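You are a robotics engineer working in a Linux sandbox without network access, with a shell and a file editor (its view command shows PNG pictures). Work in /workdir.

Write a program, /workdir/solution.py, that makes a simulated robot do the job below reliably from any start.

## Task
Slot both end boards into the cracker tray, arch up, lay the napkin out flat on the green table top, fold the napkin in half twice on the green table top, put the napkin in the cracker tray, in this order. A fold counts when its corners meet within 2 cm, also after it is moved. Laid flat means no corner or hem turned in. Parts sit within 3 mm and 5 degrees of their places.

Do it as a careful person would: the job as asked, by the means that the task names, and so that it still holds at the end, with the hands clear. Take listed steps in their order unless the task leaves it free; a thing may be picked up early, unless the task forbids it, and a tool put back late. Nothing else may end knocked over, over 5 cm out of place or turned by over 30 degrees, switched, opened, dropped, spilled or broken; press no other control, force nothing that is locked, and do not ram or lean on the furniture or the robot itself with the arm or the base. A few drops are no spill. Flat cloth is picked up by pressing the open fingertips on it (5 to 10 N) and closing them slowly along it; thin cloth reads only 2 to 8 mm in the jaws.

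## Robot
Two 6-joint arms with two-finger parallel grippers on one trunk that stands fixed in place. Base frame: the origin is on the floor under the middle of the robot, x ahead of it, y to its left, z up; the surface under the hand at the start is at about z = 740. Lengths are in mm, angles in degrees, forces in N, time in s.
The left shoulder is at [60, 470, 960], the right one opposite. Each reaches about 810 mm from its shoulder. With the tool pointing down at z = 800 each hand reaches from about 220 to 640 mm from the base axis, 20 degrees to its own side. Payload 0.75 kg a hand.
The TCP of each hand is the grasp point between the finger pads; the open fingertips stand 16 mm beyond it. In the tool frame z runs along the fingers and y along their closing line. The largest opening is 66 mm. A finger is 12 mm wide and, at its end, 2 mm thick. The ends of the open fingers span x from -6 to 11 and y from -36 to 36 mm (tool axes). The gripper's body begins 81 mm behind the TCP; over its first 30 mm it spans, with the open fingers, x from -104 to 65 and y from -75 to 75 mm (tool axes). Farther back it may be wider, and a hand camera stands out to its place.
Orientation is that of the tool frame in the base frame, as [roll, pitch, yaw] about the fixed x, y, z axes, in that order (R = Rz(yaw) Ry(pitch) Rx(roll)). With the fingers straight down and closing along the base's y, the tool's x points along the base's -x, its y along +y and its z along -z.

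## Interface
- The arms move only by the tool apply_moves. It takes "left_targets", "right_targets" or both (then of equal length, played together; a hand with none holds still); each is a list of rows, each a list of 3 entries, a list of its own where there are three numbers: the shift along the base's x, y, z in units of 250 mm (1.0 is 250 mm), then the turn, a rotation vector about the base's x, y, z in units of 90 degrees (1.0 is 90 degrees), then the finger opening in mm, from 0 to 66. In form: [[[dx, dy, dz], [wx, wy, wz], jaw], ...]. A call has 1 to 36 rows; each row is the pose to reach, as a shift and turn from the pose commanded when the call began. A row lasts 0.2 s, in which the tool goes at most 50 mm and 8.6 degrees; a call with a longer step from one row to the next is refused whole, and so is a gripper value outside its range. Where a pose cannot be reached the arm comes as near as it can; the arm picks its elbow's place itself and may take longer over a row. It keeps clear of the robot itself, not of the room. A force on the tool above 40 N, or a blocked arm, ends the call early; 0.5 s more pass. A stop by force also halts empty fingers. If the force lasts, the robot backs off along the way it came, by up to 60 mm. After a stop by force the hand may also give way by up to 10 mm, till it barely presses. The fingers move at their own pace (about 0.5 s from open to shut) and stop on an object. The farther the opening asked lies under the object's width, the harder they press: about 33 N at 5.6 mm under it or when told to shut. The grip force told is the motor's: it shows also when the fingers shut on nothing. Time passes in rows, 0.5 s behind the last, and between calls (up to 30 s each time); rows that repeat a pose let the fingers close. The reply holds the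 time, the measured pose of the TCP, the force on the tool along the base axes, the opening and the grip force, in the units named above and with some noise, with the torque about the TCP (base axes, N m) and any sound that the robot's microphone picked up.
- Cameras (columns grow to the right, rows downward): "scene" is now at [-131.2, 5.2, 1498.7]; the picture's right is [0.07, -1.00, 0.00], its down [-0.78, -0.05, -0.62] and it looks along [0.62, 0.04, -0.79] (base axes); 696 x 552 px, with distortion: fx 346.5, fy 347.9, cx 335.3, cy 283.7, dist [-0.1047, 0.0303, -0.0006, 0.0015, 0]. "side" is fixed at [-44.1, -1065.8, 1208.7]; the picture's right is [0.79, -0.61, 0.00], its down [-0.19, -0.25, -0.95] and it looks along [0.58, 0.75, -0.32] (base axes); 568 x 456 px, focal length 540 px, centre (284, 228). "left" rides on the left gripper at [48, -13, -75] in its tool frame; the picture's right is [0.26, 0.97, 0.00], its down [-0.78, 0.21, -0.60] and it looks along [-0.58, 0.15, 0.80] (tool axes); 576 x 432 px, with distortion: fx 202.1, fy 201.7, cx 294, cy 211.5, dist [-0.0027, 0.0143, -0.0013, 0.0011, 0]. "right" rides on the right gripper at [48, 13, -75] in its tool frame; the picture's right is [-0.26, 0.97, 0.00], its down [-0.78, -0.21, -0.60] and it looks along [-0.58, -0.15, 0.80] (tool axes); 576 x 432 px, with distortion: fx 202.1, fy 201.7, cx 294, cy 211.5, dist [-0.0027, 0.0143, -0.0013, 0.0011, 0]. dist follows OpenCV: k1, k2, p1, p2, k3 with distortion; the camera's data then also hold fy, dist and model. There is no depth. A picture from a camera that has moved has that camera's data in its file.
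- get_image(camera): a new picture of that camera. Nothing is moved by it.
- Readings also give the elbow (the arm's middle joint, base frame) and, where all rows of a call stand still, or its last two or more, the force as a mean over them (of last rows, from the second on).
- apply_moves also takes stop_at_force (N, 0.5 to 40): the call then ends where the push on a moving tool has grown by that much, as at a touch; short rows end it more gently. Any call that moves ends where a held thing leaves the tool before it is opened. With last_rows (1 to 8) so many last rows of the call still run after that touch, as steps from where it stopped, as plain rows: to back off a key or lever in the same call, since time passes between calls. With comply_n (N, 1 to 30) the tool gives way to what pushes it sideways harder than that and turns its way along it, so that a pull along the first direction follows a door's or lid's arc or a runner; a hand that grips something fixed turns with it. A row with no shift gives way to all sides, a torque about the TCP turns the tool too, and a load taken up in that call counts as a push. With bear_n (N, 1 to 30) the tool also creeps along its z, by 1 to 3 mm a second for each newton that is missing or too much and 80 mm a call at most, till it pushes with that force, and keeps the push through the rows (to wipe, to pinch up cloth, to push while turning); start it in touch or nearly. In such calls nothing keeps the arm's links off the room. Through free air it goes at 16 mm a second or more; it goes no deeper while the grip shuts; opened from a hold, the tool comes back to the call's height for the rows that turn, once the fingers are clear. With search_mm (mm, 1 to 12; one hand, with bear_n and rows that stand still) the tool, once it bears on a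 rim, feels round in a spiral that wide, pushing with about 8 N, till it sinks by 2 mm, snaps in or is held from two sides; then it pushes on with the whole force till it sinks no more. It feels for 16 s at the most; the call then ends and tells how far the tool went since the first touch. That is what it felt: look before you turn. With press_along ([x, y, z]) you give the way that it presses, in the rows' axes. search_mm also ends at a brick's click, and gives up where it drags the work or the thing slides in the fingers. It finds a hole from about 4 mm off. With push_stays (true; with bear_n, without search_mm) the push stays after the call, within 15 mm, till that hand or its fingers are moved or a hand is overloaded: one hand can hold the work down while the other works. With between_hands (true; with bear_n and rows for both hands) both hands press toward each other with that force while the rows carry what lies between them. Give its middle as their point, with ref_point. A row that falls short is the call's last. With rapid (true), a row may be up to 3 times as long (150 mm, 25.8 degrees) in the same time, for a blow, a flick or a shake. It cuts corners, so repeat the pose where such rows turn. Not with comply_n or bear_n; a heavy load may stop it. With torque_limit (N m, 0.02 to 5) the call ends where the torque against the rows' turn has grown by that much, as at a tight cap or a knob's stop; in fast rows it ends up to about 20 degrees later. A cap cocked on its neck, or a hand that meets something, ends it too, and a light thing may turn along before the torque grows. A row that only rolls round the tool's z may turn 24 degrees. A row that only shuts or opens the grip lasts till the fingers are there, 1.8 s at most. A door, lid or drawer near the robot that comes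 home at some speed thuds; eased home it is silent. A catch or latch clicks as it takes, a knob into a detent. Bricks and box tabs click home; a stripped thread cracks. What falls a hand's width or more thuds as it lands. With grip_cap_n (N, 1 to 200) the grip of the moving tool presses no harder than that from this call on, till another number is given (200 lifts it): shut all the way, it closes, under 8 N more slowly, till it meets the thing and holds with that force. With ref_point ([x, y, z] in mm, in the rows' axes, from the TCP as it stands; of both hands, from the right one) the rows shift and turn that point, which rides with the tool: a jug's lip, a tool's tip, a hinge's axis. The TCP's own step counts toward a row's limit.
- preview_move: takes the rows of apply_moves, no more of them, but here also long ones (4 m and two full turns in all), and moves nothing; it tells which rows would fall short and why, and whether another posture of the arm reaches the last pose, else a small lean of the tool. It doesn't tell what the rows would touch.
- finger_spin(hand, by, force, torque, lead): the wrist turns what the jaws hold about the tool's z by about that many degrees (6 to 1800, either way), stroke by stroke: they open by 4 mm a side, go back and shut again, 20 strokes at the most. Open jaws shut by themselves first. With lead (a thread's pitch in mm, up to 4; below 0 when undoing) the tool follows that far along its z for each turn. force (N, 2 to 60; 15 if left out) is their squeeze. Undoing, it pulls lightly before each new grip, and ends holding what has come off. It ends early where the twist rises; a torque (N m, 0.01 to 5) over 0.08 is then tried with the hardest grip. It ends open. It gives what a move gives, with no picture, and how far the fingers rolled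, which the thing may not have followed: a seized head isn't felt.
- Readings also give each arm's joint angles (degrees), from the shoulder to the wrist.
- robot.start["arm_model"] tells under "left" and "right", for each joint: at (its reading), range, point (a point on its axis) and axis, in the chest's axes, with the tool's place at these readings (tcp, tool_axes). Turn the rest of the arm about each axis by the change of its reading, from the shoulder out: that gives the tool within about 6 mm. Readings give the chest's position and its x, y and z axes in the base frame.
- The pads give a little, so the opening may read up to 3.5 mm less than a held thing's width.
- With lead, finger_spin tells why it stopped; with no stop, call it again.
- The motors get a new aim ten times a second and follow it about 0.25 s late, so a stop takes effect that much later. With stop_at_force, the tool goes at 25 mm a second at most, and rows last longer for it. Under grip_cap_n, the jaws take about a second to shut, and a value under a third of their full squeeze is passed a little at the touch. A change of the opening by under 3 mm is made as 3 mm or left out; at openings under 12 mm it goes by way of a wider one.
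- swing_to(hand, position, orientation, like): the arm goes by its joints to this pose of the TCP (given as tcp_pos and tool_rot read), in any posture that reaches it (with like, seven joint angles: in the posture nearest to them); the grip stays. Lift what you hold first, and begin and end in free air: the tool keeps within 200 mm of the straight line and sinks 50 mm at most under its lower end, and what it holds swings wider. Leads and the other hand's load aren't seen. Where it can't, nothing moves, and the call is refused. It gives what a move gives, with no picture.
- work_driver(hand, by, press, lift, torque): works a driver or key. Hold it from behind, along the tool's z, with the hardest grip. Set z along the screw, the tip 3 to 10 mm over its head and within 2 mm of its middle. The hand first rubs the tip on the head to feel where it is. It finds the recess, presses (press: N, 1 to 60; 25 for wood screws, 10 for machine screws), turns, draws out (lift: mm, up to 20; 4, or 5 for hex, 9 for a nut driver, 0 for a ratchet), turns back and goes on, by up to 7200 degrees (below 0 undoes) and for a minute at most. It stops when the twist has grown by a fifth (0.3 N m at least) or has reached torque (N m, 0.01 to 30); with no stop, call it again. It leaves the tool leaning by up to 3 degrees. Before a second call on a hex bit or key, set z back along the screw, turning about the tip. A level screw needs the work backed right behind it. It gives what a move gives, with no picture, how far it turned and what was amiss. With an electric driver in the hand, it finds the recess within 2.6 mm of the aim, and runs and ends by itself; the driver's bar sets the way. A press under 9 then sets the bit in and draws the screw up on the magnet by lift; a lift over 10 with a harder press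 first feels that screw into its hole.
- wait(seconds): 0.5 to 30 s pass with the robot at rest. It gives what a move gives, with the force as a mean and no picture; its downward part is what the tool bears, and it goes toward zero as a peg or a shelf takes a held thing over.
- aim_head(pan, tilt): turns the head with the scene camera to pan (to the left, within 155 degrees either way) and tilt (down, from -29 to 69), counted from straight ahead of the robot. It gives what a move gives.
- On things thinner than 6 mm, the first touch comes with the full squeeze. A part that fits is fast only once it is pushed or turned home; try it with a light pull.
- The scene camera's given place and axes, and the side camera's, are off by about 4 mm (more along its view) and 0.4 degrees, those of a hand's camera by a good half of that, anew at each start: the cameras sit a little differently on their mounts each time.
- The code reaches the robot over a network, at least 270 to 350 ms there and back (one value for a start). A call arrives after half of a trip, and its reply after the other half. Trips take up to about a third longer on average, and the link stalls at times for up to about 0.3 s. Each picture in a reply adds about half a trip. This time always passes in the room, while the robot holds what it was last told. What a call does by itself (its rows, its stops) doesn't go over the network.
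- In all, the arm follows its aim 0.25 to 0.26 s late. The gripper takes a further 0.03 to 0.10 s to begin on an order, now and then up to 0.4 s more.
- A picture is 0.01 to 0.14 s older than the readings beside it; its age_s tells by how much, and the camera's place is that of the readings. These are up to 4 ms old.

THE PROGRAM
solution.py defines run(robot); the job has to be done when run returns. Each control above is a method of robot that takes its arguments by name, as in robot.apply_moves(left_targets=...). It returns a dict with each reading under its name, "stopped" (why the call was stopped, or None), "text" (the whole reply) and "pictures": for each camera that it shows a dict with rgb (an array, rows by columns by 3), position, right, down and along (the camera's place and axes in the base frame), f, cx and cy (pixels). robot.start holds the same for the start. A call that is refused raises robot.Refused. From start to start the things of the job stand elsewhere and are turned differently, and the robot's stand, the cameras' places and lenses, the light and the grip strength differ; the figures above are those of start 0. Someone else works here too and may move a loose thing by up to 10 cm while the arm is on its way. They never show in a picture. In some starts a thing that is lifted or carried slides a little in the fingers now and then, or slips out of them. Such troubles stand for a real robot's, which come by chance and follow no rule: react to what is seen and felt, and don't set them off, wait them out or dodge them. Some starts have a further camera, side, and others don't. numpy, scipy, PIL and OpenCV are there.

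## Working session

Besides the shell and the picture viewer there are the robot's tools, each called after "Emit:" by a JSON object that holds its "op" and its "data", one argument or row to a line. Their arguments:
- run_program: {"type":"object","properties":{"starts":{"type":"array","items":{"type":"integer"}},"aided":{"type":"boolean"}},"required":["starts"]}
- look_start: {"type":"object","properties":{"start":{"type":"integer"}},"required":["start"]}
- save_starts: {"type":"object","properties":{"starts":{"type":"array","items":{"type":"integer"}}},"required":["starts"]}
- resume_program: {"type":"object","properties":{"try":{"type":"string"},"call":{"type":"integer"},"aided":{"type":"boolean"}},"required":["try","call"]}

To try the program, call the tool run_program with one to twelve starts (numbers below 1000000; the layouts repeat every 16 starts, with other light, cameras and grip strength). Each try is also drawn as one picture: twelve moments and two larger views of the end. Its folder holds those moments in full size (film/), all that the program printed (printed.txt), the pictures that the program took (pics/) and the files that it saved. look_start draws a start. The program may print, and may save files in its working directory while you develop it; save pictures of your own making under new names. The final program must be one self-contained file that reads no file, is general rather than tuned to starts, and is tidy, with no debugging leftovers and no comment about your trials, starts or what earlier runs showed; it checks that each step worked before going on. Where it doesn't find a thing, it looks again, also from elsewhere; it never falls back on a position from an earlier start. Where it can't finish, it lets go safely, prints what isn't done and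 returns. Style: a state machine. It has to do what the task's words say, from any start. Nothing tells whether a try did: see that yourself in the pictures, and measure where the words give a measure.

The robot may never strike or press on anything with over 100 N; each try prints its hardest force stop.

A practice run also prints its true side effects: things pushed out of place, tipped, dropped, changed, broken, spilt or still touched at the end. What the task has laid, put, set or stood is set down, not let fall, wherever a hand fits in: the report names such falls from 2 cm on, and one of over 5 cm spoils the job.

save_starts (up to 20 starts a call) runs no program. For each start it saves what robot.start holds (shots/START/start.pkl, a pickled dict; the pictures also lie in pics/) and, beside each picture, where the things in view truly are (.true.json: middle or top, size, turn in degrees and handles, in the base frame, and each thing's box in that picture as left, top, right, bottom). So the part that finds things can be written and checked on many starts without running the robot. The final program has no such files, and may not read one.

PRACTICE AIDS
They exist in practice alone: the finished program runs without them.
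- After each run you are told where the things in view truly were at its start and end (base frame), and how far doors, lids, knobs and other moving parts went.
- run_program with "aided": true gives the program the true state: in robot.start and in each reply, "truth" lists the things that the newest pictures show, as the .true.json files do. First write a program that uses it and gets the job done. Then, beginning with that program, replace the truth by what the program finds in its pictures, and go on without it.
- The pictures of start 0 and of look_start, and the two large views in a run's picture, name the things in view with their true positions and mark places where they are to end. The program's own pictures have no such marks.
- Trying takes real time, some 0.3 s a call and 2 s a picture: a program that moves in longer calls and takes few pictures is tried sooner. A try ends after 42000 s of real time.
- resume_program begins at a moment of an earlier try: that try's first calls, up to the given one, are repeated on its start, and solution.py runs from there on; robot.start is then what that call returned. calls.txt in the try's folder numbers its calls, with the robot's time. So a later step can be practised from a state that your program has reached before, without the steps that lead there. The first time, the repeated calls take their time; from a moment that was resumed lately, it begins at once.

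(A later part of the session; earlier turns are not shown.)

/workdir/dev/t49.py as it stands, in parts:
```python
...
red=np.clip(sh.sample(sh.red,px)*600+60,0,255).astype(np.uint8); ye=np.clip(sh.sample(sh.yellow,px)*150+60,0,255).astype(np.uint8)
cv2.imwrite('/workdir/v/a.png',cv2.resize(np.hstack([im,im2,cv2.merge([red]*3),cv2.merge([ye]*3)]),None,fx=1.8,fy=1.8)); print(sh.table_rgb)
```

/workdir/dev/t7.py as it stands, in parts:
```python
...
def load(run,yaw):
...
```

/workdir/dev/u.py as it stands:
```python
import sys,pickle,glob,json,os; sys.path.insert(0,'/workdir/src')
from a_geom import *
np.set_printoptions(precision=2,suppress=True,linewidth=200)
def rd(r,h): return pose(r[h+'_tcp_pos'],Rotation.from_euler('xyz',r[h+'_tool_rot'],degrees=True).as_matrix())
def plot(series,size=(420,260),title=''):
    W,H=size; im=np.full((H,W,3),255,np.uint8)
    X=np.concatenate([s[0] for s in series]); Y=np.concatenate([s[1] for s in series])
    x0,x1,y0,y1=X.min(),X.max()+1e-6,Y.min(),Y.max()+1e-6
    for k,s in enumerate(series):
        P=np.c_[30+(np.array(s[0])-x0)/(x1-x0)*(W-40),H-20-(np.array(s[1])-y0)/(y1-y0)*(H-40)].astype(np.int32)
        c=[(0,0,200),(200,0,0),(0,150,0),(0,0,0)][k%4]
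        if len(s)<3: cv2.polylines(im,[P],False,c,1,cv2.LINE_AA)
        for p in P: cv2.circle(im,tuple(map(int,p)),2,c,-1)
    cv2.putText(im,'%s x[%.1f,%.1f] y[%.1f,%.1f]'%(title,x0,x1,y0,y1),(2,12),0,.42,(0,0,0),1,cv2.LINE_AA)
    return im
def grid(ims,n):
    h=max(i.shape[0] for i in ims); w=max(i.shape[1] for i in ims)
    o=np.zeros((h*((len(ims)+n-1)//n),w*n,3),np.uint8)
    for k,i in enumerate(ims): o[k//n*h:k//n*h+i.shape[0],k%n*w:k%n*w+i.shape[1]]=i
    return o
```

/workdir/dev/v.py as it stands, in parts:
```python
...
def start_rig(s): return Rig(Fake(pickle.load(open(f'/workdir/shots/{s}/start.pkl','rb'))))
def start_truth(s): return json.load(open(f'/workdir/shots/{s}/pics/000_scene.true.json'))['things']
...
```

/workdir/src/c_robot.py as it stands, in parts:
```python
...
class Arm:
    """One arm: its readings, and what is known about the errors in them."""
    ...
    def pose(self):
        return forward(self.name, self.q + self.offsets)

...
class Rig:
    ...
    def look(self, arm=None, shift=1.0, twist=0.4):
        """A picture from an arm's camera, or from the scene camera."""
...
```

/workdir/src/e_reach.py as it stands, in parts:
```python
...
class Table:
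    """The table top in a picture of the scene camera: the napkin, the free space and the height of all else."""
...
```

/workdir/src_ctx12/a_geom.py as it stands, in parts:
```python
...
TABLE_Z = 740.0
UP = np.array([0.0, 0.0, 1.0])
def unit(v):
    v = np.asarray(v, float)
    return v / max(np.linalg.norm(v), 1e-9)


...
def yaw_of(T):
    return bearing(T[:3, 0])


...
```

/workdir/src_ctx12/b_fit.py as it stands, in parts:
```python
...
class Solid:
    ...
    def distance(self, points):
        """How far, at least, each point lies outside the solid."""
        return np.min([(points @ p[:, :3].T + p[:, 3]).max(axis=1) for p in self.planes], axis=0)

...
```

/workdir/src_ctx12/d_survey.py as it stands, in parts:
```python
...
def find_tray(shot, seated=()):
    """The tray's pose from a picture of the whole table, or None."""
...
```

```bash
cd /workdir
python3 - <<'E'
import json,glob
for s in range(16):
    f=sorted(glob.glob(f'shots/{s}/pics/*scene*.true.json'))[0]
    d=json.load(open(f)); d=d if isinstance(d,list) else d.get('things',d)
    if s==0: print(json.dumps(d)[:2500])
E
cat dev/v.py dev/dry.py dev/p.py; cat dev/t37.py
```

```text
[{"name": "cracker tray", "centre": [418.0, -350.0, 761.0], "size": [250.0, 256.0, 42.0], "yaw": -8.0, "tilt": 0, "foot_top_z": [740.0, 782.0], "box": [432, 254, 543, 357]}, {"name": "end board", "centre": [612.0, -293.0, 775.0], "size": [228.0, 10.0, 58.0], "yaw": -100.0, "tilt": 0, "foot_top_z": [746.0, 804.0], "box": [414, 232, 493, 259]}, {"name": "end board", "centre": [655.0, -301.0, 775.0], "size": [228.0, 10.0, 58.0], "yaw": -100.0, "tilt": 0, "foot_top_z": [746.0, 804.0], "box": [415, 222, 493, 246]}, {"name": "napkin", "centre": [425.0, 376.0, 759.0], "corners": [[569.0, 356.0, 748.0], [437.0, 501.0, 741.0],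 [322.0, 396.0, 768.0], [350.0, 308.0, 741.0]], "top_z": 803.0, "own_corners": [[376.0, 390.0, 740.0], [350.0, 308.0, 741.0], [526.0, 376.0, 741.0], [437.0, 501.0, 741.0]], "lies_open": 0.28, "box": [176, 248, 248, 321]}, {"name": "green table top", "top": [595.0, 40.0, 740.0], "size": [1180.0, 680.0], "yaw": -90.0}, {"name": "cracker tray", "top": [418.0, -350.0, 748.0], "size": [214.0, 214.0], "yaw": -8.0}, {"name": "pineapple pulp bundle", "centre": [365.0, -740.0, 763.0], "size": [58.0, 58.0, 36.0], "yaw": -90.0, "tilt": 0, "foot_top_z": [745.0, 781.0], "box": [618, 312, 647, 337]}, {"name": "small saucer", "centre": [365.0, -740.0, 748.0], "size": [110.0, 110.0, 16.0], "yaw": -90.0, "tilt": 0, "foot_top_z": [740.0, 756.0], "box": [608, 309, 652, 346]}, {"name": "juice glass", "centre": [345.0, -855.0, 765.0], "size": [54.0, 53.0, 50.0], "yaw": -90.0, "tilt": 0, "foot_top_z": [740.0, 790.0], "box": [662, 319, 698, 345]}, {"name": "wooden piston", "centre": [400.0, -635.0, 763.0], "size": [71.0, 71.0, 46.0], "yaw": -90.0, "tilt": 0, "foot_top_z": [740.0, 786.0], "box": [572, 303, 600, 327]}, {"name": "perforated sleeve", "centre": [535.0, -665.0, 775.0], "size": [80.0, 80.0, 70.0], "yaw": -90.0, "tilt": 0, "foot_top_z": [740.0, 810.0], "box": [564, 251, 606, 289]}, {"name": "juice pan", "centre": [519.0, -815.0, 753.0], "size": [130.0, 162.0, 26.0], "yaw": -90.0, "tilt": 0, "foot_top_z": [740.0, 766.0], "box": [604, 259, 655, 309]}, {"name": "press frame", "centre": [472.0, -1040.0, 858.0], "size": [222.0, 208.0, 236.0], "yaw": -90.0, "tilt": 0, "foot_top_z": [740.0, 976.0], "box": [655, 258, 700, 312]}]
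from u import *
import re
for f in sorted(glob.glob('/workdir/src/[b-y]_*.py')): exec(compile(open(f).read(),f,'exec'))
def draw(shot,bodies,others=(),k=2,crop=None):
    im=cv2.resize(shot.rgb[:,:,::-1].astype(np.uint8),None,fx=k,fy=k,interpolation=cv2.INTER_CUBIC)
    for c in cv2.findContours(shot.hidden,cv2.RETR_LIST,cv2.CHAIN_APPROX_NONE)[0]: cv2.polylines(im,[c*k],True,(255,128,0),1)
    A=[]
    for b in bodies:
        e=Edges(shot,b,list(bodies)+list(others))
        if not len(e.at): continue
        e.seek_edge(1.5); A.append(e.at)
        for p,w,m in zip(e.at,e.weight/e.density,e.misses()):
            cv2.circle(im,tuple(np.round(((p+.5)*k-.5)*16).astype(int)),14,(255,255,0) if w>.3 and abs(m)<.8 else (0,0,255),-1,cv2.LINE_AA,4)
    if crop and A:
        A=np.vstack(A); a=np.maximum((A.min(0)-crop)*k,0).astype(int); b=((A.max(0)+crop)*k).astype(int); im=im[a[1]:b[1],a[0]:b[0]]
    return im
class Fake:
    class Refused(Exception): pass
    def __init__(s,start): s.start=start
    def get_image(s,camera): return {'pictures':s.start['pictures']}
def start_rig(s): return Rig(Fake(pickle.load(open(f'/workdir/shots/{s}/start.pkl','rb'))))
def start_truth(s): return json.load(open(f'/workdir/shots/{s}/pics/000_scene.true.json'))['things']
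def load_log(run):
    d=glob.glob(f'/workdir/runs/{run}*')[0] if not os.path.isdir(run) else run
    L=pickle.load(open(d+'/log.pkl','rb')); files=sorted(glob.glob(d+'/pics/*.png'))
    by={}
    for f in files: by.setdefault(os.path.basename(f)[:-4].split('_')[1],[]).append(f)
    for cam,fs in by.items():
        ents=[e[2]['pictures'][cam] for e in L if cam in (e[2].get('pictures') or {})]
        for p,f in zip(ents[::-1],fs[::-1]): p['rgb']=cv2.imread(f)[:,:,::-1].copy(); p['file']=f
    return L
class Replay:
    class Refused(Exception): pass
    def __init__(s,L,at=0):
        s.L=L; s.k=at
        s.start=[e[2] for e in L[:at+1] if 'left_tcp_pos' in e[2]][-1]; s.truth=L[at][2].get('truth')
    def thing(s, name): return [t for t in s.truth or [] if t["name"] == name and "centre" in t]
    def __getattr__(s,name):
        def f(**k):
            s.k+=1; n,_,r,_=s.L[s.k]
            assert n==name,(s.k,n,name)
            if 'refused' in r: raise s.Refused(r['refused'])
            if r.get('truth'): s.truth=r['truth']
            return r
        return f
def restore(rig, path):
    d = pickle.load(open(path, "rb")); rig.head_error = d["head"]; rig.head_doubt=(1.0,0.12)
    for a in (rig.left, rig.right): a.offsets, a.mount, a.side, a.jaw = d["arms"][a.name]
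    return d["extra"]
def shot_at(L,k,state=None,**kw):
    g=Rig(Replay(L,k-1))
    if state: restore(g,state)
    cam=L[k][1]['camera']
    return g,g.look(None if cam=='scene' else getattr(g,cam),**kw)
# dry run of the built solution.py on a dummy robot: dry.py picture...
from dummy import *
os.makedirs('/tmp/dry',exist_ok=True); os.chdir('/tmp/dry')
st=pickle.load(open('/workdir/shots/9/start.pkl','rb'))
fs=sys.argv[1:] or ['008_start9/pics/068']
G={}; exec(compile(open('/workdir/solution.py').read(),'solution.py','exec'),G)
G['Job'].orient=lambda J:(J.survey(),'spread')[1]
hems=iter([(7,2),(6,1),(3,0)]*9); G['find_hem']=lambda *a:next(hems)
D=Dummy(st,None); pics=[picture('/workdir/runs/'+f+'_scene.png') for f in fs]; D.pic=pics[0]
view=G['Job'].view_napkin
def nxt(J):
    if pics: D.pic=pics.pop(0)
    return view(J)
G['Job'].view_napkin=nxt
G['run'](D)
t=open('dev.txt').read(); print(len(t.split('\n')),'lines;',[l[:150] for l in t.split('\n') if 'HOOK' in l or 'SETBACK' in l or 'Error' in l][:4])
def sub(f,a,b,n=1):
    f='/workdir/src/'+f+('' if f.endswith('.py') else '.py')
    s=open(f).read(); assert s.count(a)>=1,(f,a); assert n!=1 or s.count(a)==1,(f,a,s.count(a)); open(f,'w').write(s.replace(a,b))
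def between(f,a,b,new):
    f='/workdir/src/'+f+('' if f.endswith('.py') else '.py')
    s=open(f).read(); i=s.index(a); j=s.index(b,i) if b else len(s); open(f,'w').write(s[:i]+new+s[j:])
from v import *
import time,multiprocessing as mp
def pn(poses): return ' '.join('%s%s y%.0f l%.0f%s'%(a.name[0],tip_of(T)[:2].round().astype(int),tool_yaw(T),math.degrees(math.acos(min(-T[2,2],1))),'A'*bool(askew(T))) for a,T in poses.items())
def one(s):
    global next_carry
    next_carry=lambda *a:0
    g=start_rig(s); sh=g.look(); tray=find_tray(sh,[]); t=Table(sh,tray); arms=(g.left,g.right); home=free_middle(t); out='%d near %d home %s'%(s,t.near,home[:2])
    C=home+np.array([[-1,-1,0],[1,-1,0],[1,1,0],[-1,1,0]])*170; sides=[]
    try:
        for f in (0,1):
            t0=time.time(); poses,ridge,lay,paths=plan_fold(t,arms,C,sides[0] if sides else None); P=Pair(poses)
            w=(P.span+(26,38)[f])/2; a,b=lay.end+12*lay.travel,lay.end-(HALF_HANG+6)*lay.travel
            C=np.array([a-w*lay.across,a+w*lay.across,b+w*lay.across,b-w*lay.across])[::lay.way]
            sides=[rot_z(lay.line-P.line)@x for x in sides]+[-lay.travel]
            out+='\n   F%d %s -> %s trav %.0f run %d (%.0fs)'%(f+1,pn(poses),pn({a:p[-1] for a,p in paths.items()}),bearing(lay.travel),lay.run,time.time()-t0)
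    except Setback as e: out+=' FAIL '+str(e)
    return out
if __name__=='__main__':
    with mp.Pool(2) as p: print('\n'.join(p.map(one,[int(a) for a in sys.argv[1:]] or range(16))))
```

```bash
cd /workdir; nproc; cat > dev/t50.py <<'E'
from v import *
ims=[]
for s in range(16):
    g=start_rig(s); sh=g.look(); tray=find_tray(sh,[]); t=Table(sh,tray)
    im=np.zeros(t.berth.shape+(3,),np.uint8); im[t.berth>0]=(60,140,60); h=t.height>TABLE_Z+10
    im[h]=np.c_[(t.height[h]-TABLE_Z)*.6+60,np.full(h.sum(),60),np.full(h.sum(),120)]
    for x in range(100,1000,100): im[np.abs(t.chart.x-x)<1.1]=(200,200,200) if x%500==0 else (110,110,110)
    for y in range(-700,800,100): im[np.abs(t.chart.y-y)<1.1]=(200,200,200) if y==0 else (110,110,110)
    im=im[::-1,::-1][40:410,20:620]; im=cv2.resize(im,None,fx=.62,fy=.62,interpolation=cv2.INTER_AREA).copy()
    cv2.putText(im,'%d near %d'%(s,t.near),(5,20),0,.6,(255,255,255),2); ims.append(im)
    T=[q for q in start_truth(s) if q['name']=='green table top'][0]; print(s,T['top'],T['size'],tray[:2,3].round(),round(yaw_of(tray)))
cv2.imwrite('/workdir/v/a.png',np.vstack([np.hstack(ims[i:i+4]) for i in range(0,16,4)]))
E
cd dev; python3 t50.py
```

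```text
2
0 [595.0, 40.0, 740.0] [1180.0, 680.0] [ 411. -352.] 172
1 [645.0, 40.0, 740.0] [1180.0, 680.0] [ 449. -190.] 14
2 [595.0, 40.0, 740.0] [1180.0, 680.0] [ 422. -337.] 177
3 [595.0, 90.0, 740.0] [1180.0, 680.0] [ 429. -259.] 85
4 [545.0, 90.0, 740.0] [1180.0, 680.0] [ 349. -261.] 93
5 [595.0, 40.0, 740.0] [1180.0, 680.0] [ 413. -327.] 83
6 [545.0, 90.0, 740.0] [1180.0, 680.0] [ 353. -332.] 96
7 [645.0, 40.0, 740.0] [1180.0, 680.0] [ 462. -351.] 92
8 [545.0, 90.0, 740.0] [1180.0, 680.0] [ 377. -251.] 93
9 [545.0, 40.0, 740.0] [1180.0, 680.0] [ 362. -299.] 91
10 [545.0, 40.0, 740.0] [1180.0, 680.0] [ 360. -328.] 86
11 [595.0, 90.0, 740.0] [1180.0, 680.0] [ 397. -277.] 87
12 [595.0, 40.0, 740.0] [1180.0, 680.0] [ 412. -302.] 81
13 [545.0, 90.0, 740.0] [1180.0, 680.0] [ 360. -239.] 86
14 [595.0, 40.0, 740.0] [1180.0, 680.0] [ 406. -302.] 96
15 [545.0, 90.0, 740.0] [1180.0, 680.0] [ 360. -166.] 87
```

View /workdir/v/a.png

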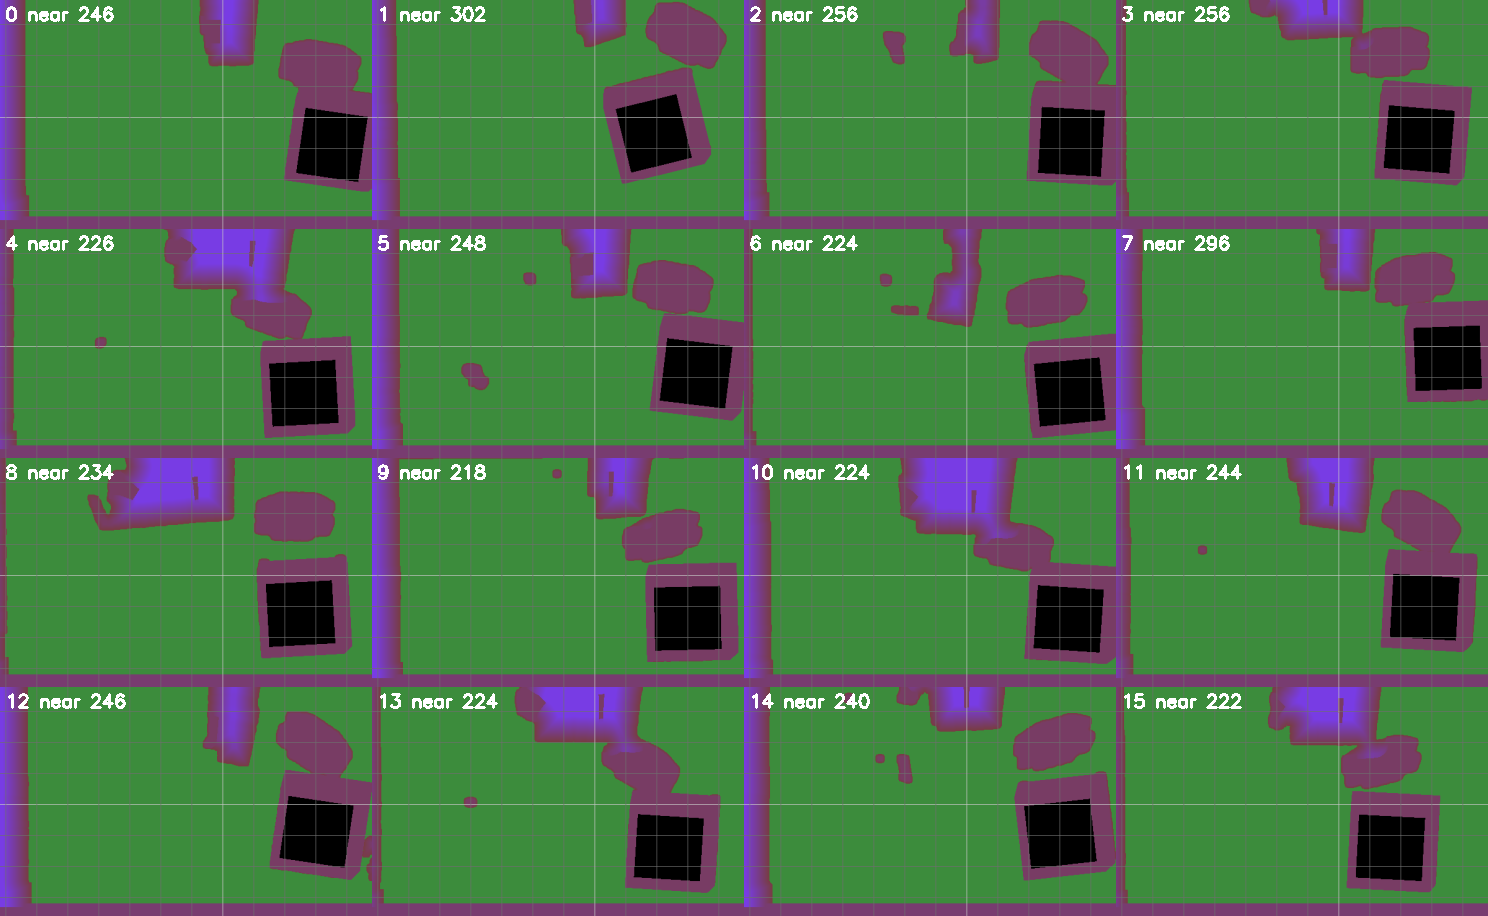

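```bash
cd /workdir/dev; cat t47.py; python3 t47.py 2>&1 | cut -c1-200 | tail -30
```

```text
from v import *
def cs(r):
    t=[t for t in r.get('truth') or [] if t['name']=='napkin' and 'own_corners' in t]
    return np.array(t[0]['own_corners'],float) if t else None
for d in sorted(glob.glob('/workdir/runs/0[1-9]*')):
    if not os.path.exists(d+'/log.pkl'): continue
    L=pickle.load(open(d+'/log.pkl','rb')); sts=sorted(glob.glob(d+'/state_*.pkl'))
    if not sts: continue
    S=pickle.load(open(sts[-1],'rb'))
    for k,(n,a,r,_) in enumerate(L):
        if n!='apply_moves' or 'bear_n' not in a or 'left_targets' not in a or 'right_targets' not in a or a['left_targets'][-1][2]!=0 or 'left_tcp_pos' not in r: continue
        j=k-1
        while j>0 and ('bear_n' in L[j][1] or 'left_tcp_pos' not in L[j][2]): j-=1
        C=cs(L[j][2])
        if C is None or L[j][2]['left_finger_gap']<30: continue
        D=np.sort(spatial.distance.pdist(C))
        if D[0]<300: continue
        def tips(r):
            o=[]
            for h in('left','right'):
                A=Arm(h,r); A.offsets=S['arms'][h][0]; o.append(A.tip)
            return o
        t0=tips(L[j][2]); M=(C+np.roll(C,-1,0))/2; hem=[np.linalg.norm(M-t,axis=1).argmin() for t in t0]
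        if max(np.linalg.norm((M[h]-t)[:2]) for h,t in zip(hem,t0))>45: continue
        e=next((m for m in range(k+2,min(k+12,len(L))) if cs(L[m][2]) is not None and L[m][2].get('left_finger_gap',0)>10),None)
        if e is None: continue
        E=cs(L[e][2]); te=tips(L[e-1][2]) if 'left_tcp_pos' in L[e-1][2] else tips(L[e][2]); line=unit((te[0]-te[1])*[1,1,0]); nrm=np.cross(line,UP); nrm*=np.sign(nrm@(E.mean(0)-te[0]))
        out='%s @%d'%(d[-12:].strip('s/'),k); C1=cs(L[k-1][2]); C2=cs(r); t1=tips(L[k-1][2]) if 'left_tcp_pos' in L[k-1][2] else t0; t2=tips(r)
        for i,h in enumerate(hem):
            p,q=h,(h+1)%4
            if E[p][2]>E[q][2] or (E[p][2]==E[q][2] and C[p][0]>C[q][0]): p,q=q,p   # p = bottom
            u=unit(C[q]-C[p]); aim=lambda C,t:(t[i]-(C[p]+C[q])/2)@u
            out+=' | len %d aim %5.1f %5.1f shut %5.1f con %d o/2 %5.1f sh %3.0f gap %.1f'%(math.dist(C[p],C[q]),aim(C,t0),aim(C1 if C1 is not None else C,t1),aim(C2,t2),math.dist(C[p],C[q])-math.dist(C2[p],C2[q]),(E[p]-E[q])@nrm/2,(E[p]-E[q])@line,r[('left','right')[i]+'_finger_gap'])
        print(out)
014_start9 @5 | len 324 aim  -3.4  -1.8 shut  -4.7 con 59 o/2 -17.9 sh -28 gap 1.7 | len 329 aim  -0.1   1.0 shut -15.1 con 10 o/2   1.0 sh -14 gap 0.0
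025_start2 @98 | len 337 aim  -1.5   0.7 shut  -2.2 con 34 o/2   1.5 sh  13 gap 7.9 | len 336 aim  10.2  10.6 shut   5.5 con 49 o/2   7.5 sh  15 gap 4.3
026_start0 @64 | len 347 aim   2.1   3.4 shut   2.0 con 42 o/2  -2.6 sh   4 gap 1.7 | len 346 aim   5.8   7.3 shut   3.2 con 44 o/2  -0.8 sh   1 gap 2.7
026_start10 @102 | len 346 aim   0.5   3.5 shut  -1.1 con 41 o/2   1.1 sh  14 gap 2.3 | len 340 aim   9.0  11.5 shut   8.5 con 55 o/2   9.6 sh  12 gap 2.7
026_start11 @102 | len 345 aim  -6.6  -5.9 shut  -4.5 con 43 o/2  -3.6 sh  -0 gap 2.2 | len 347 aim  -6.2  -4.3 shut  -4.2 con 42 o/2  -0.1 sh   3 gap 2.5
026_start13 @125 | len 346 aim   1.4   2.0 shut   1.4 con 41 o/2  -1.0 sh  -2 gap 2.2 | len 344 aim  -0.9   0.3 shut  -2.3 con 42 o/2   0.9 sh  -1 gap 2.4
026_start2 @164 | len 339 aim  -1.7  -0.1 shut  -0.9 con 39 o/2   0.4 sh   6 gap 4.0 | len 344 aim   0.3   1.0 shut  -0.9 con 42 o/2  -8.5 sh  20 gap 6.8
026_start3 @107 | len 337 aim   8.3  10.0 shut   6.2 con 36 o/2  -3.7 sh  10 gap 3.2 | len 342 aim  12.9  14.3 shut  13.8 con 37 o/2   3.2 sh  11 gap 7.6
026_start4 @65 | len 344 aim   4.5   8.8 shut   7.0 con 39 o/2  -2.6 sh   8 gap 2.1 | len 341 aim  11.9  13.7 shut  10.5 con 37 o/2   1.8 sh   2 gap 4.2
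026_start5 @88 | len 348 aim   0.5   2.4 shut   0.3 con 42 o/2  -2.5 sh   4 gap 2.2 | len 346 aim   0.4   1.3 shut   0.4 con 43 o/2  -2.9 sh  -3 gap 7.0
026_start8 @132 | len 338 aim   7.7   8.7 shut   6.3 con 35 o/2  -1.2 sh  -4 gap 2.4 | len 314 aim  14.3  18.3 shut  12.4 con 31 o/2  -3.0 sh  -2 gap 3.3
040_start0 @6 | len 347 aim  -0.5  -2.2 shut  -1.0 con 42 o/2  -1.0 sh  -2 gap 1.5 | len 346 aim  -5.2  -5.4 shut  -3.6 con 43 o/2  -1.0 sh  -1 gap 2.1
054_start0 @6 | len 347 aim   8.9  11.2 shut   0.4 con 65 o/2   1.4 sh  25 gap 1.9 | len 346 aim  11.0  13.5 shut  19.2 con 58 o/2  19.6 sh  21 gap 2.3
```

```bash
cd /workdir; for s in 0 2 3 4 5 8 11 13; do echo == $s; awk '/===== fold/{n++} n==1' runs/026_start$s/dev.txt | grep -E "follow|released|VIEW" | sed -E 's/l tip.*fl [-0-9.]+ //' | cut -c1-150; done
```

```text
== 0
[65 t184 r1329] follow (302,222,1) (301,-125,1) (607,-126,5) (607,220,1) top 37 open 0.89 d [305 306 346 347 461 463]
[66 t188 r1388] follow (564,295,12) (624,-39,20) (659,-35,24) (566,292,11) top 185 open 0.12 d [  4  35 336 339 340 344]
[67 t192 r1439] follow (459,271,1) (552,-65,1) (555,-66,5) (465,270,1) top 24 open 0.49 d [  5   6 346 348 349 350]
[69 t196 r1477] released (460,271,1) (553,-64,1) (555,-66,6) (466,269,1) top 14 open 0.50 d [  6   6 344 347 348 350]
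[71 t202 r1494] VIEW (460,271,1) (553,-64,1) (555,-66,6) (466,269,1) top 14 open 0.50 d [  6   6 344 347 348 350]
== 2
[165 t450 r2755] follow (281,191,1) (282,-157,4) (583,-159,1) (581,186,3) top 38 open 0.90 d [300 301 345 348 455 462]
[166 t455 r2792] follow (535,288,9) (612,-45,16) (644,-44,20) (543,284,14) top 181 open 0.14 d [ 10  32 336 342 343 350]
[167 t459 r2832] follow (440,267,1) (518,-55,0) (539,-69,2) (441,261,4) top 24 open 0.49 d [  7  25 325 331 344 350]
[169 t463 r2855] released (440,267,1) (518,-55,1) (540,-69,1) (441,261,4) top 15 open 0.51 d [  7  26 325 331 345 351]
[171 t468 r2871] VIEW (440,267,1) (518,-55,1) (540,-69,1) (441,261,4) top 15 open 0.51 d [  7  26 325 331 345 351]
== 3
[108 t302 r2060] follow (286,245,4) (302,-98,1) (581,-102,2) (590,245,1) top 38 open 0.87 d [279 304 343 347 448 455]
[109 t307 r2104] follow (517,301,13) (621,-18,23) (640,-31,37) (529,294,12) top 186 open 0.12 d [ 14  27 325 336 344 355]
[110 t311 r2145] follow (427,274,1) (526,-56,1) (520,-70,2) (437,267,2) top 23 open 0.49 d [ 12  15 335 345 347 356]
[112 t315 r2180] released (429,273,1) (520,-61,1) (516,-74,2) (438,265,2) top 22 open 0.50 d [ 12  14 336 346 348 358]
[114 t320 r2197] VIEW (429,273,1) (520,-61,1) (516,-74,2) (438,265,2) top 22 open 0.50 d [ 12  14 336 346 348 358]
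== 4
[66 t179 r1257] follow (274,330,1) (266,-16,1) (565,-26,7) (576,314,1) top 39 open 0.89 d [299 302 340 346 453 460]
[67 t184 r1309] follow (501,300,13) (589,-28,11) (597,-31,22) (521,295,12) top 185 open 0.11 d [ 14  21 330 335 340 345]
[68 t188 r1356] follow (419,282,1) (510,-52,1) (507,-56,8) (425,276,1) top 24 open 0.50 d [  8   9 339 342 346 349]
[70 t191 r1387] released (419,282,1) (510,-52,1) (507,-55,8) (426,276,1) top 15 open 0.51 d [  8   9 339 341 346 348]
[72 t196 r1407] VIEW (419,282,1) (510,-52,1) (507,-55,8) (426,276,1) top 15 open 0.51 d [  8   9 339 341 346 348]
== 5
[89 t234 r1422] follow (287,223,1) (282,-124,6) (587,-128,1) (592,213,1) top 38 open 0.89 d [305 305 341 347 458 462]
[90 t239 r1467] follow (532,283,10) (603,-51,12) (632,-36,18) (538,278,9) top 183 open 0.13 d [  8  33 328 334 335 341]
[91 t243 r1520] follow (441,260,1) (529,-76,1) (534,-72,1) (447,257,2) top 21 open 0.50 d [  6   7 340 343 345 347]
[93 t251 r1585] released (442,260,1) (529,-76,1) (534,-72,1) (448,257,2) top 16 open 0.51 d [  6   7 340 343 345 347]
[95 t257 r1602] VIEW (442,260,1) (529,-76,1) (534,-72,1) (448,257,2) top 16 open 0.51 d [  6   7 340 343 345 347]
== 8
[133 t365 r2878] follow (554,268,1) (255,249,1) (275,-93,8) (554,-63,1) top 40 open 0.89 d [281 300 331 343 432 456]
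[134 t370 r2920] follow (553,301,12) (551,295,11) (625,-26,27) (638,-15,43) top 184 open 0.13 d [  6  23 324 329 330 335]
[135 t375 r2962] follow (450,279,2) (449,274,1) (547,-56,1) (552,-52,1) top 33 open 0.47 d [  5   6 342 344 346 349]
[137 t382 r3036] released (451,278,2) (449,273,1) (545,-58,1) (551,-54,1) top 33 open 0.49 d [  5   7 343 345 347 349]
[139 t388 r3057] VIEW (451,278,2) (449,273,1) (545,-58,1) (551,-54,1) top 33 open 0.49 d [  5   7 343 345 347 349]
== 11
[103 t290 r1848] follow (294,234,1) (285,-107,1) (590,-119,1) (596,227,1) top 37 open 0.90 d [302 305 341 346 456 461]
[104 t295 r1900] follow (556,287,13) (639,-40,14) (650,-44,18) (558,288,12) top 184 open 0.12 d [  2  12 337 338 344 345]
[105 t299 r1941] follow (456,265,1) (546,-65,1) (547,-68,1) (463,267,1) top 23 open 0.49 d [  3   7 342 342 345 345]
[107 t302 r1964] released (454,266,1) (546,-64,1) (547,-66,1) (461,267,1) top 13 open 0.50 d [  2   7 342 343 344 345]
[109 t308 r1979] VIEW (454,266,1) (546,-64,1) (547,-66,1) (461,267,1) top 13 open 0.50 d [  2   7 342 343 344 345]
== 13
[126 t339 r2288] follow (557,342,1) (257,304,1) (298,-40,1) (592,-3,1) top 41 open 0.88 d [296 302 346 347 454 462]
[127 t344 r2334] follow (522,317,9) (521,312,9) (646,-4,1) (663,1,11) top 181 open 0.12 d [  5  20 340 342 344 346]
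[128 t348 r2380] follow (436,282,2) (434,279,1) (562,-41,1) (559,-42,2) top 23 open 0.49 d [  3   4 344 345 347 347]
[130 t356 r2442] released (436,282,2) (435,279,1) (563,-40,1) (561,-40,2) top 12 open 0.51 d [  2   3 343 344 345 346]
[132 t362 r2456] VIEW (436,282,2) (435,279,1) (563,-40,1) (561,-40,2) top 12 open 0.51 d [  2   3 343 344 345 346]
```

```bash
cd /workdir/dev; cat t49.py; cat dummy.py; cat mv.py hc.py; sed -n 1,60p ../src/d_survey.py
```

```text
from v import *
L=load_log('054'); st='/workdir/runs/026_start0/state_59.pkl'
g,sh=shot_at(L,18,st); a=g.left; out=heading(17); p=np.r_[touch_of(a.pose)[:2],741.5]
u, v = np.meshgrid(np.arange(-60, 61, .5), np.arange(-60, 24.1, 0.5), indexing="ij"); along=np.cross(UP,out)
px=sh.pixels((p+u[...,None]*along+v[...,None]*out).reshape(-1,3)).reshape(*u.shape,2)
im=sh.sample(sh.rgb,px)[:,:,::-1].astype(np.uint8); cl=sh.clear(px); im2=im.copy(); im2[~cl]//=3
red=np.clip(sh.sample(sh.red,px)*600+60,0,255).astype(np.uint8); ye=np.clip(sh.sample(sh.yellow,px)*150+60,0,255).astype(np.uint8)
cv2.imwrite('/workdir/v/a.png',cv2.resize(np.hstack([im,im2,cv2.merge([red]*3),cv2.merge([ye]*3)]),None,fx=1.8,fy=1.8)); print(sh.table_rgb)
from v import *
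import time
class Dummy:
    """follows commands exactly (with the sag model undone roughly); shows one picture"""
    class Refused(Exception): pass
    def __init__(s,start,pic):
        s.pic=pic; s.T={h:rd(start,h) for h in('left','right')}; s.gap={'left':66,'right':66}; s.t=0; s.start=s.reply(); s.rows=0
        s.C={h:forward(h,command_for(joints_for(h,T),np.zeros(6))) for h,T in s.T.items()}
    def reply(s):
        r={'stopped':None,'text':'','time':s.t}
        for h,T in s.T.items():
            q=joints_for(h,T); r[h+'_tcp_pos']=T[:3,3]; r[h+'_tool_rot']=Rotation.from_matrix(T[:3,:3]).as_euler('xyz',degrees=True)
            r[h+'_finger_gap']=s.gap[h]; r[h+'_force']=[0,0,0]; r[h+'_joint angles']=np.insert(q*([-1,1,1,-1,1,-1] if h=='left' else 1),2,0)
        return r
    def get_image(s,camera): return {'pictures':{camera:s.pic}}
    def apply_moves(s,**k):
        for h in s.T:
            rows=k.get(h+'_targets')
            if not rows: continue
            P=np.array([[0,0,0]]+[r[0] for r in rows])*250; assert len(rows)<=36 and np.linalg.norm(np.diff(P,axis=0),axis=1).max()<=50.01,('step',np.linalg.norm(np.diff(P,axis=0),axis=1).round(),s.reply()[h+'_joint angles'].round(),s.T[h][:3,3].round())
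            q=joints_for(h,s.T[h]); C0=s.C[h]; n=len(rows)
            for d,w,j in rows:
                C=pose(C0[:3,3]+np.array(d)*250,turn(np.array(w)*90)@C0[:3,:3]); c=joints_for(h,C)
                if c is None: r=s.reply(); r['stopped']='short'; return r
                assert apart(C,s.C[h])[1]<8.61,'turn'
                for _ in range(3): q=q+np.clip(0,c-command_for(q,np.ones(6)),c-command_for(q,-np.ones(6)))
                s.C[h]=C; s.T[h]=forward(h,q); s.gap[h]=max(j,2)
        s.t+=n*.2+.8
        return s.reply()
def picture(f):
    p=json.load(open(f[:-4]+'.json')); p['rgb']=cv2.imread(f)[:,:,::-1].copy(); return p
# montage of the scene pictures taken while the napkin is handled: mv.py run starts [first call] [last call]
from v import *
def tiles(d,first=0,last=9999,W=int(os.environ.get("W",206))):
    L=load_log(d); txt=open(d+'/dev.txt').read().split('\n'); out=[]
    states=sorted((int(re.search(r'state_(\d+)',f)[1]),f) for f in glob.glob(d+'/state_*.pkl'))
    views=[int(l[1:l.index(' ')]) for l in txt if '] VIEW' in l]
    for k,e in enumerate(L):
        if e[0]!='get_image' or e[1]['camera']!='scene' or not views or k<max(views[0],first) or k>last or (k not in views and os.environ.get('NOAIR')): continue
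        st=[f for n,f in states if n<=k][-1]
        g,sh=shot_at(L,k,st); ch=Chart((170,690),(-260,400),660/W)
        if k in views:
            im=sh.sample(sh.rgb,ch.pixels(sh,741))[:,:,::-1].astype(np.uint8).copy(); P=lambda p:tuple(int(v) for v in ch.cells(p)[::-1].round())
            nxt=min([v for v in views if v>k]+[9999])
            for l in txt:
                m=re.match(r'\[(\d+) .*\] take (.*)',l)
                if m and k<=int(m[1])<nxt:
                    for h,x,y,yaw in re.findall(r'([lr]) \[\s*(-?\d+)\.\s+(-?\d+)\.\] yaw (-?\d+)',m[2]):
                        p=np.array([float(x),float(y),740]); v=heading(float(yaw)+90)*23; cv2.line(im,P(p-v),P(p+v),(255,0,0) if h=='l' else (255,0,255),2)
            n=[t for t in e[2].get('truth') or [] if t['name']=='napkin']
            im=im[::-1,::-1].copy(); H,Wd=im.shape[:2]
            for j,c in enumerate(n[0]['own_corners'] if n else []):
                a,b=P(sh.on_level(sh.pixels(np.array([c])),741)[0]); cv2.putText(im,str(j),(Wd-1-a-4,H-1-b+4),0,.4,(0,0,255) if c[2]<741.5 else (255,0,0),1,cv2.LINE_AA)
            lab='%s@%d %.2f'%(d.split('start')[1],k,n[0]['lies_open'] if n else 0)
        else: im=cv2.resize(sh.rgb[70:400,130:520,::-1].astype(np.uint8),(ch.x.shape[1],ch.x.shape[0]),interpolation=cv2.INTER_AREA); lab='@%d'%k
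        im=np.clip(im*(135/sh.table_rgb[1]),0,255).astype(np.uint8); cv2.putText(im,lab,(2,11),0,.42,(0,0,0),1,cv2.LINE_AA); out.append(im)
    return out
if __name__=='__main__':
    rows=[tiles('/workdir/runs/%s_start%s'%(sys.argv[1],s),*map(int,sys.argv[3:5])) for s in sys.argv[2].split(',')]
    n=min(max(map(len,rows)),int(os.environ.get("N",9))); ims=[]
    for r in rows: ims+=r+[r[0]*0]*(-len(r)%n)
    cv2.imwrite('/workdir/v/a.png',grid(ims,n))
# hand-camera crops of a run: hc.py run_dir hand [n per row]
import cv2,numpy as np,glob,sys
fs=sorted(glob.glob('/workdir/runs/%s/pics/*_%s.png'%(sys.argv[1],sys.argv[2])))[1:]
n=int(sys.argv[3]) if len(sys.argv)>3 else 4
ims=[cv2.resize(cv2.imread(f)[60:290,150:440],None,fx=1.45,fy=1.45,interpolation=cv2.INTER_CUBIC) for f in fs]
ims+=[ims[0]*0]*(-len(ims)%n)
cv2.imwrite('/workdir/v/a.png',np.vstack([np.hstack(ims[k:k+n]) for k in range(0,len(ims),n)])); print(len(fs))


# ---------------------------------------------------------------- the things, and finding them

WALL_TOP, TRAY_FLOOR, SLOT_Y, TRAY_INSIDE = 42.0, 8.0, 116.0, 104.0
BOARD_HALF, BOARD_HEIGHT, RACK_FLOOR, RACK_PITCH = 114.0, 58.0, 6.0, 22.0


def tray_parts():
    parts = [box([-125, 125], [-128, 128], [0, TRAY_FLOOR])]
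    for sx in (1, -1):
        parts.append(box([115 * sx, 125 * sx], [-128, 128], [0, WALL_TOP]))
        for sy in (1, -1):
            for back, face, lip in ((128, 121.9, 123.9), (104, 110.1, 108.1)):
                xs = [107 * sx, 116 * sx]
                parts.append(np.vstack([box(xs, [back * sy, face * sy], [1, WALL_TOP - 6]),
                                        box(xs, [back * sy, lip * sy], [WALL_TOP])]))
    return parts


TRAY = Solid(tray_parts())
BOARD = Solid([np.vstack([box([-BOARD_HALF, BOARD_HALF], [-5, 5], [0, 36]),
                          box([-50, 50], [-5, 5], [BOARD_HEIGHT])])], 4.0)
RACK = Solid([box([-60, 60], [-38, 38], [0, RACK_FLOOR])]
             + [box([-60, 60], ys, [0, 18]) for ys in ([-38, -28.3], [-15.7, 15.7], [28.3, 38])])


class Chart:
    """A level grid over the table, with rows along x and columns along y."""

    def __init__(self, x=(150, 1000), y=(-700, 750), cell=3.0):
        self.origin, self.cell = np.array([x[0], y[0]], float), cell
        self.x, self.y = np.meshgrid(np.arange(*x, cell), np.arange(*y, cell), indexing="ij")

    def pixels(self, shot, z):
        points = np.c_[self.x.ravel(), self.y.ravel(), np.full(self.x.size, z)]
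        return shot.pixels(points).reshape(*self.x.shape, 2)

    def place(self, cells, z=TABLE_Z):
        """Base-frame points of (row, column) pairs."""
        cells = np.asarray(cells, float)
        return np.concatenate([self.origin + cells * self.cell, np.full(cells.shape[:-1] + (1,), z)], axis=-1)

    def cells(self, points):
        return (np.asarray(points, float)[..., :2] - self.origin) / self.cell

    def value(self, image, points):
        return ndimage.map_coordinates(np.asarray(image, np.float32), self.cells(points).T, order=1)

    def polygon(self, points):
        """The cells within the convex hull of these points."""
        mask = np.zeros(self.x.shape, np.uint8)
        cv2.fillConvexPoly(mask, cv2.convexHull(np.round(self.cells(points)[:, ::-1] * 16).astype(np.int32)), 1, shift=4)
        return mask > 0


def patches(mask):
    """The connected parts of a mask, the largest first."""
    labels, count = ndimage.label(mask)
    sizes = np.bincount(labels.ravel(), minlength=count + 1)[1:]
```

```bash
cd /workdir/dev; cat > t51.py <<'E'
from v import *
def cs(r):
    t=[t for t in r.get('truth') or [] if t['name']=='napkin' and 'own_corners' in t]
    return np.array(t[0]['own_corners'],float) if t else None
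for d in sorted(glob.glob('/workdir/runs/02[6-9]*')+glob.glob('/workdir/runs/0[3-5]*')):
    if not os.path.exists(d+'/log.pkl'): continue
    L=pickle.load(open(d+'/log.pkl','rb')); sts=sorted(glob.glob(d+'/state_*.pkl')) or ['/workdir/runs/026_start0/state_75.pkl']
    S=pickle.load(open(sts[-1],'rb')); k=1; seen=False
    while k<len(L) and not seen:
        n,a,r,_=L[k]
        if n=='apply_moves' and 'bear_n' in a and cs(L[k-1][2]) is not None and 'left_tcp_pos' in r:
            C=cs(L[k-1][2]); D=np.sort(spatial.distance.pdist(C))
            e=k
            while e+1<len(L) and 'bear_n' in L[e+1][1] and 'left_tcp_pos' in L[e+1][2]: e+=1
            if D[1]<25 and D[2]>325:
                o=np.argsort(np.linalg.norm(C-C[0],axis=1)); pr=[(0,1),(3,2)] if o[1]==3 else [(0,3),(1,2)]
                pr.sort(key=lambda p:C[list(p),2].sum())
                for h in('left','right'):
                    if h+'_targets' not in a: continue
                    A=Arm(h,r); A.offsets=S['arms'][h][0]; p,q=pr[0]; u=unit((C[q]-C[p])*[1,1,0]); w=A.tip-(C[p]+C[q])/2
                    if abs(w@np.cross(u,UP))>45 or abs(A.pose[:3,1]@u)<.8: continue
                    out='%s %s g%d F%d off %5.1f inset %4.1f:'%(d[14:],h[0],A.gap,a['bear_n'],w@u,abs(w@np.cross(u,UP))); seen=True
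                    for m in range(k,min(e+2,len(L))):
                        E=cs(L[m][2])
                        if E is None or h+'_finger_gap' not in L[m][2]: continue
                        A=Arm(h,L[m][2]); A.offsets=S['arms'][h][0]
                        out+=' | g%.1f '%A.gap+' '.join('%d+%d'%(round(math.dist(C[p],C[q])/2+w@u-(A.tip-E[p])@u),round(math.dist(C[p],C[q])/2-w@u-(E[q]-A.tip)@u)) for p,q in pr)
                    print(out)
            k=e
        k+=1
E
python3 t51.py | cut -c1-220
```

```text
026_start0 l g45 F12 off   2.0 inset  4.9: | g45.8 2+0 5+-3 | g1.9 5+10 22+22 | g1.9 3+11 21+23
026_start11 l g46 F12 off   4.0 inset  0.5: | g46.1 4+0 4+-2 | g1.8 10+12 25+18 | g1.8 8+12 24+20
026_start13 l g46 F12 off   6.5 inset  9.3: | g46.4 1+0 -1+2 | g2.2 19+10 25+21 | g2.2 18+10 23+23
026_start3 l g46 F12 off  14.3 inset  3.0: | g46.1 2+0 12+-11 | g2.3 14+8 37+22 | g2.2 11+6 34+19
026_start4 l g46 F12 off   6.4 inset  4.0: | g46.2 1+0 6+-5 | g2.4 9+12 27+16 | g2.4 7+11 24+17
026_start5 l g46 F12 off   6.4 inset  5.1: | g46.0 2+0 3+-1 | g8.8 22+12 24+17 | g2.0 17+7 20+17
026_start8 l g46 F12 off   0.6 inset 10.2: | g46.2 2+0 -1+3 | g1.8 3+11 25+23 | g1.8 2+11 24+24
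027_start0 l g65 F12 off   2.7 inset  7.7: | g65.9 2+0 5+-3 | g3.2 27+23 44+39 | g3.0 41+37 60+51
028_start0 l g65 F25 off   4.5 inset  6.1: | g65.9 2+-1 5+-3 | g3.4 35+16 43+42 | g3.0 39+19 50+47
029_start0 l g65 F4 off   0.6 inset  3.2: | g65.5 1+0 5+-3 | g11.0 23+22 31+21 | g10.8 26+20 39+20
030_start0 l g65 F4 off   0.0 inset  1.9: | g65.5 0+0 3+-3 | g11.2 23+21 31+19 | g11.0 22+19 40+20
031_start0 l g65 F12 off   2.2 inset  4.7: | g65.9 2+0 5+-3 | g6.8 23+21 36+35 | g3.2 23+20 40+49
032_start0 l g65 F4 off   3.4 inset  6.7: | g65.5 2+-1 5+-3
033_start0 l g65 F4 off   0.8 inset  2.6: | g65.7 1+0 3+-3 | g21.7 20+20 28+21 | g10.1 20+21 32+25 | g18.1 17+17 29+20
034_start0 l g65 F4 off   0.7 inset  2.6: | g65.7 1+0 4+-3 | g20.9 21+21 26+18 | g20.7 23+20 29+18
036_start0 l g46 F5 off -158.4 inset 34.0: | g46.0 0+0 3+-3
039_start0 l g65 F4 off  -2.6 inset  3.4: | g65.5 0+1 3+-2 | g22.6 21+13 25+12 | g11.0 27+16 31+17 | g17.1 25+15 30+16
040_start0 r g65 F4 off  -2.9 inset 19.9: | g65.9 0+0 -1+1 | g27.0 8+8 30+26 | g26.8 3+11 27+28
041_start0 r g46 F12 off  -4.5 inset 19.5: | g46.4 0+1 -1+3 | g7.8 19+25 20+29
042_start0 l g46 F8 off  -5.9 inset 38.0: | g46.0 0+0 3+-3 | g2.3 14+5 26+7 | g24.1 5+1 13+3
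043_start0 r g65 F10 off  -7.6 inset 15.3: | g65.9 0+3 -1+5 | g39.7 9+17 9+22
047_start0 r g46 F12 off  -4.9 inset 19.4: | g46.2 0+1 -1+2 | g2.5 17+26 17+33 | g2.3 19+31 19+37
048_start0 r g46 F12 off  -9.9 inset 21.3: | g46.4 0+2 -1+4 | g2.3 7+12 12+32
049_start0 r g46 F12 off  -7.1 inset 21.4: | g46.4 -1+3 -1+5 | g8.4 17+26 17+31 | g2.7 13+29 13+34
050_start0 r g46 F12 off  -7.7 inset 21.3: | g46.4 -1+4 -2+6 | g8.0 18+23 19+34 | g2.1 15+21 14+37
052_start0 r g46 F12 off -10.6 inset 22.6: | g46.2 0+2 0+3 | g2.1 6+9 51+35 | g2.1 -3+12 35+45
```

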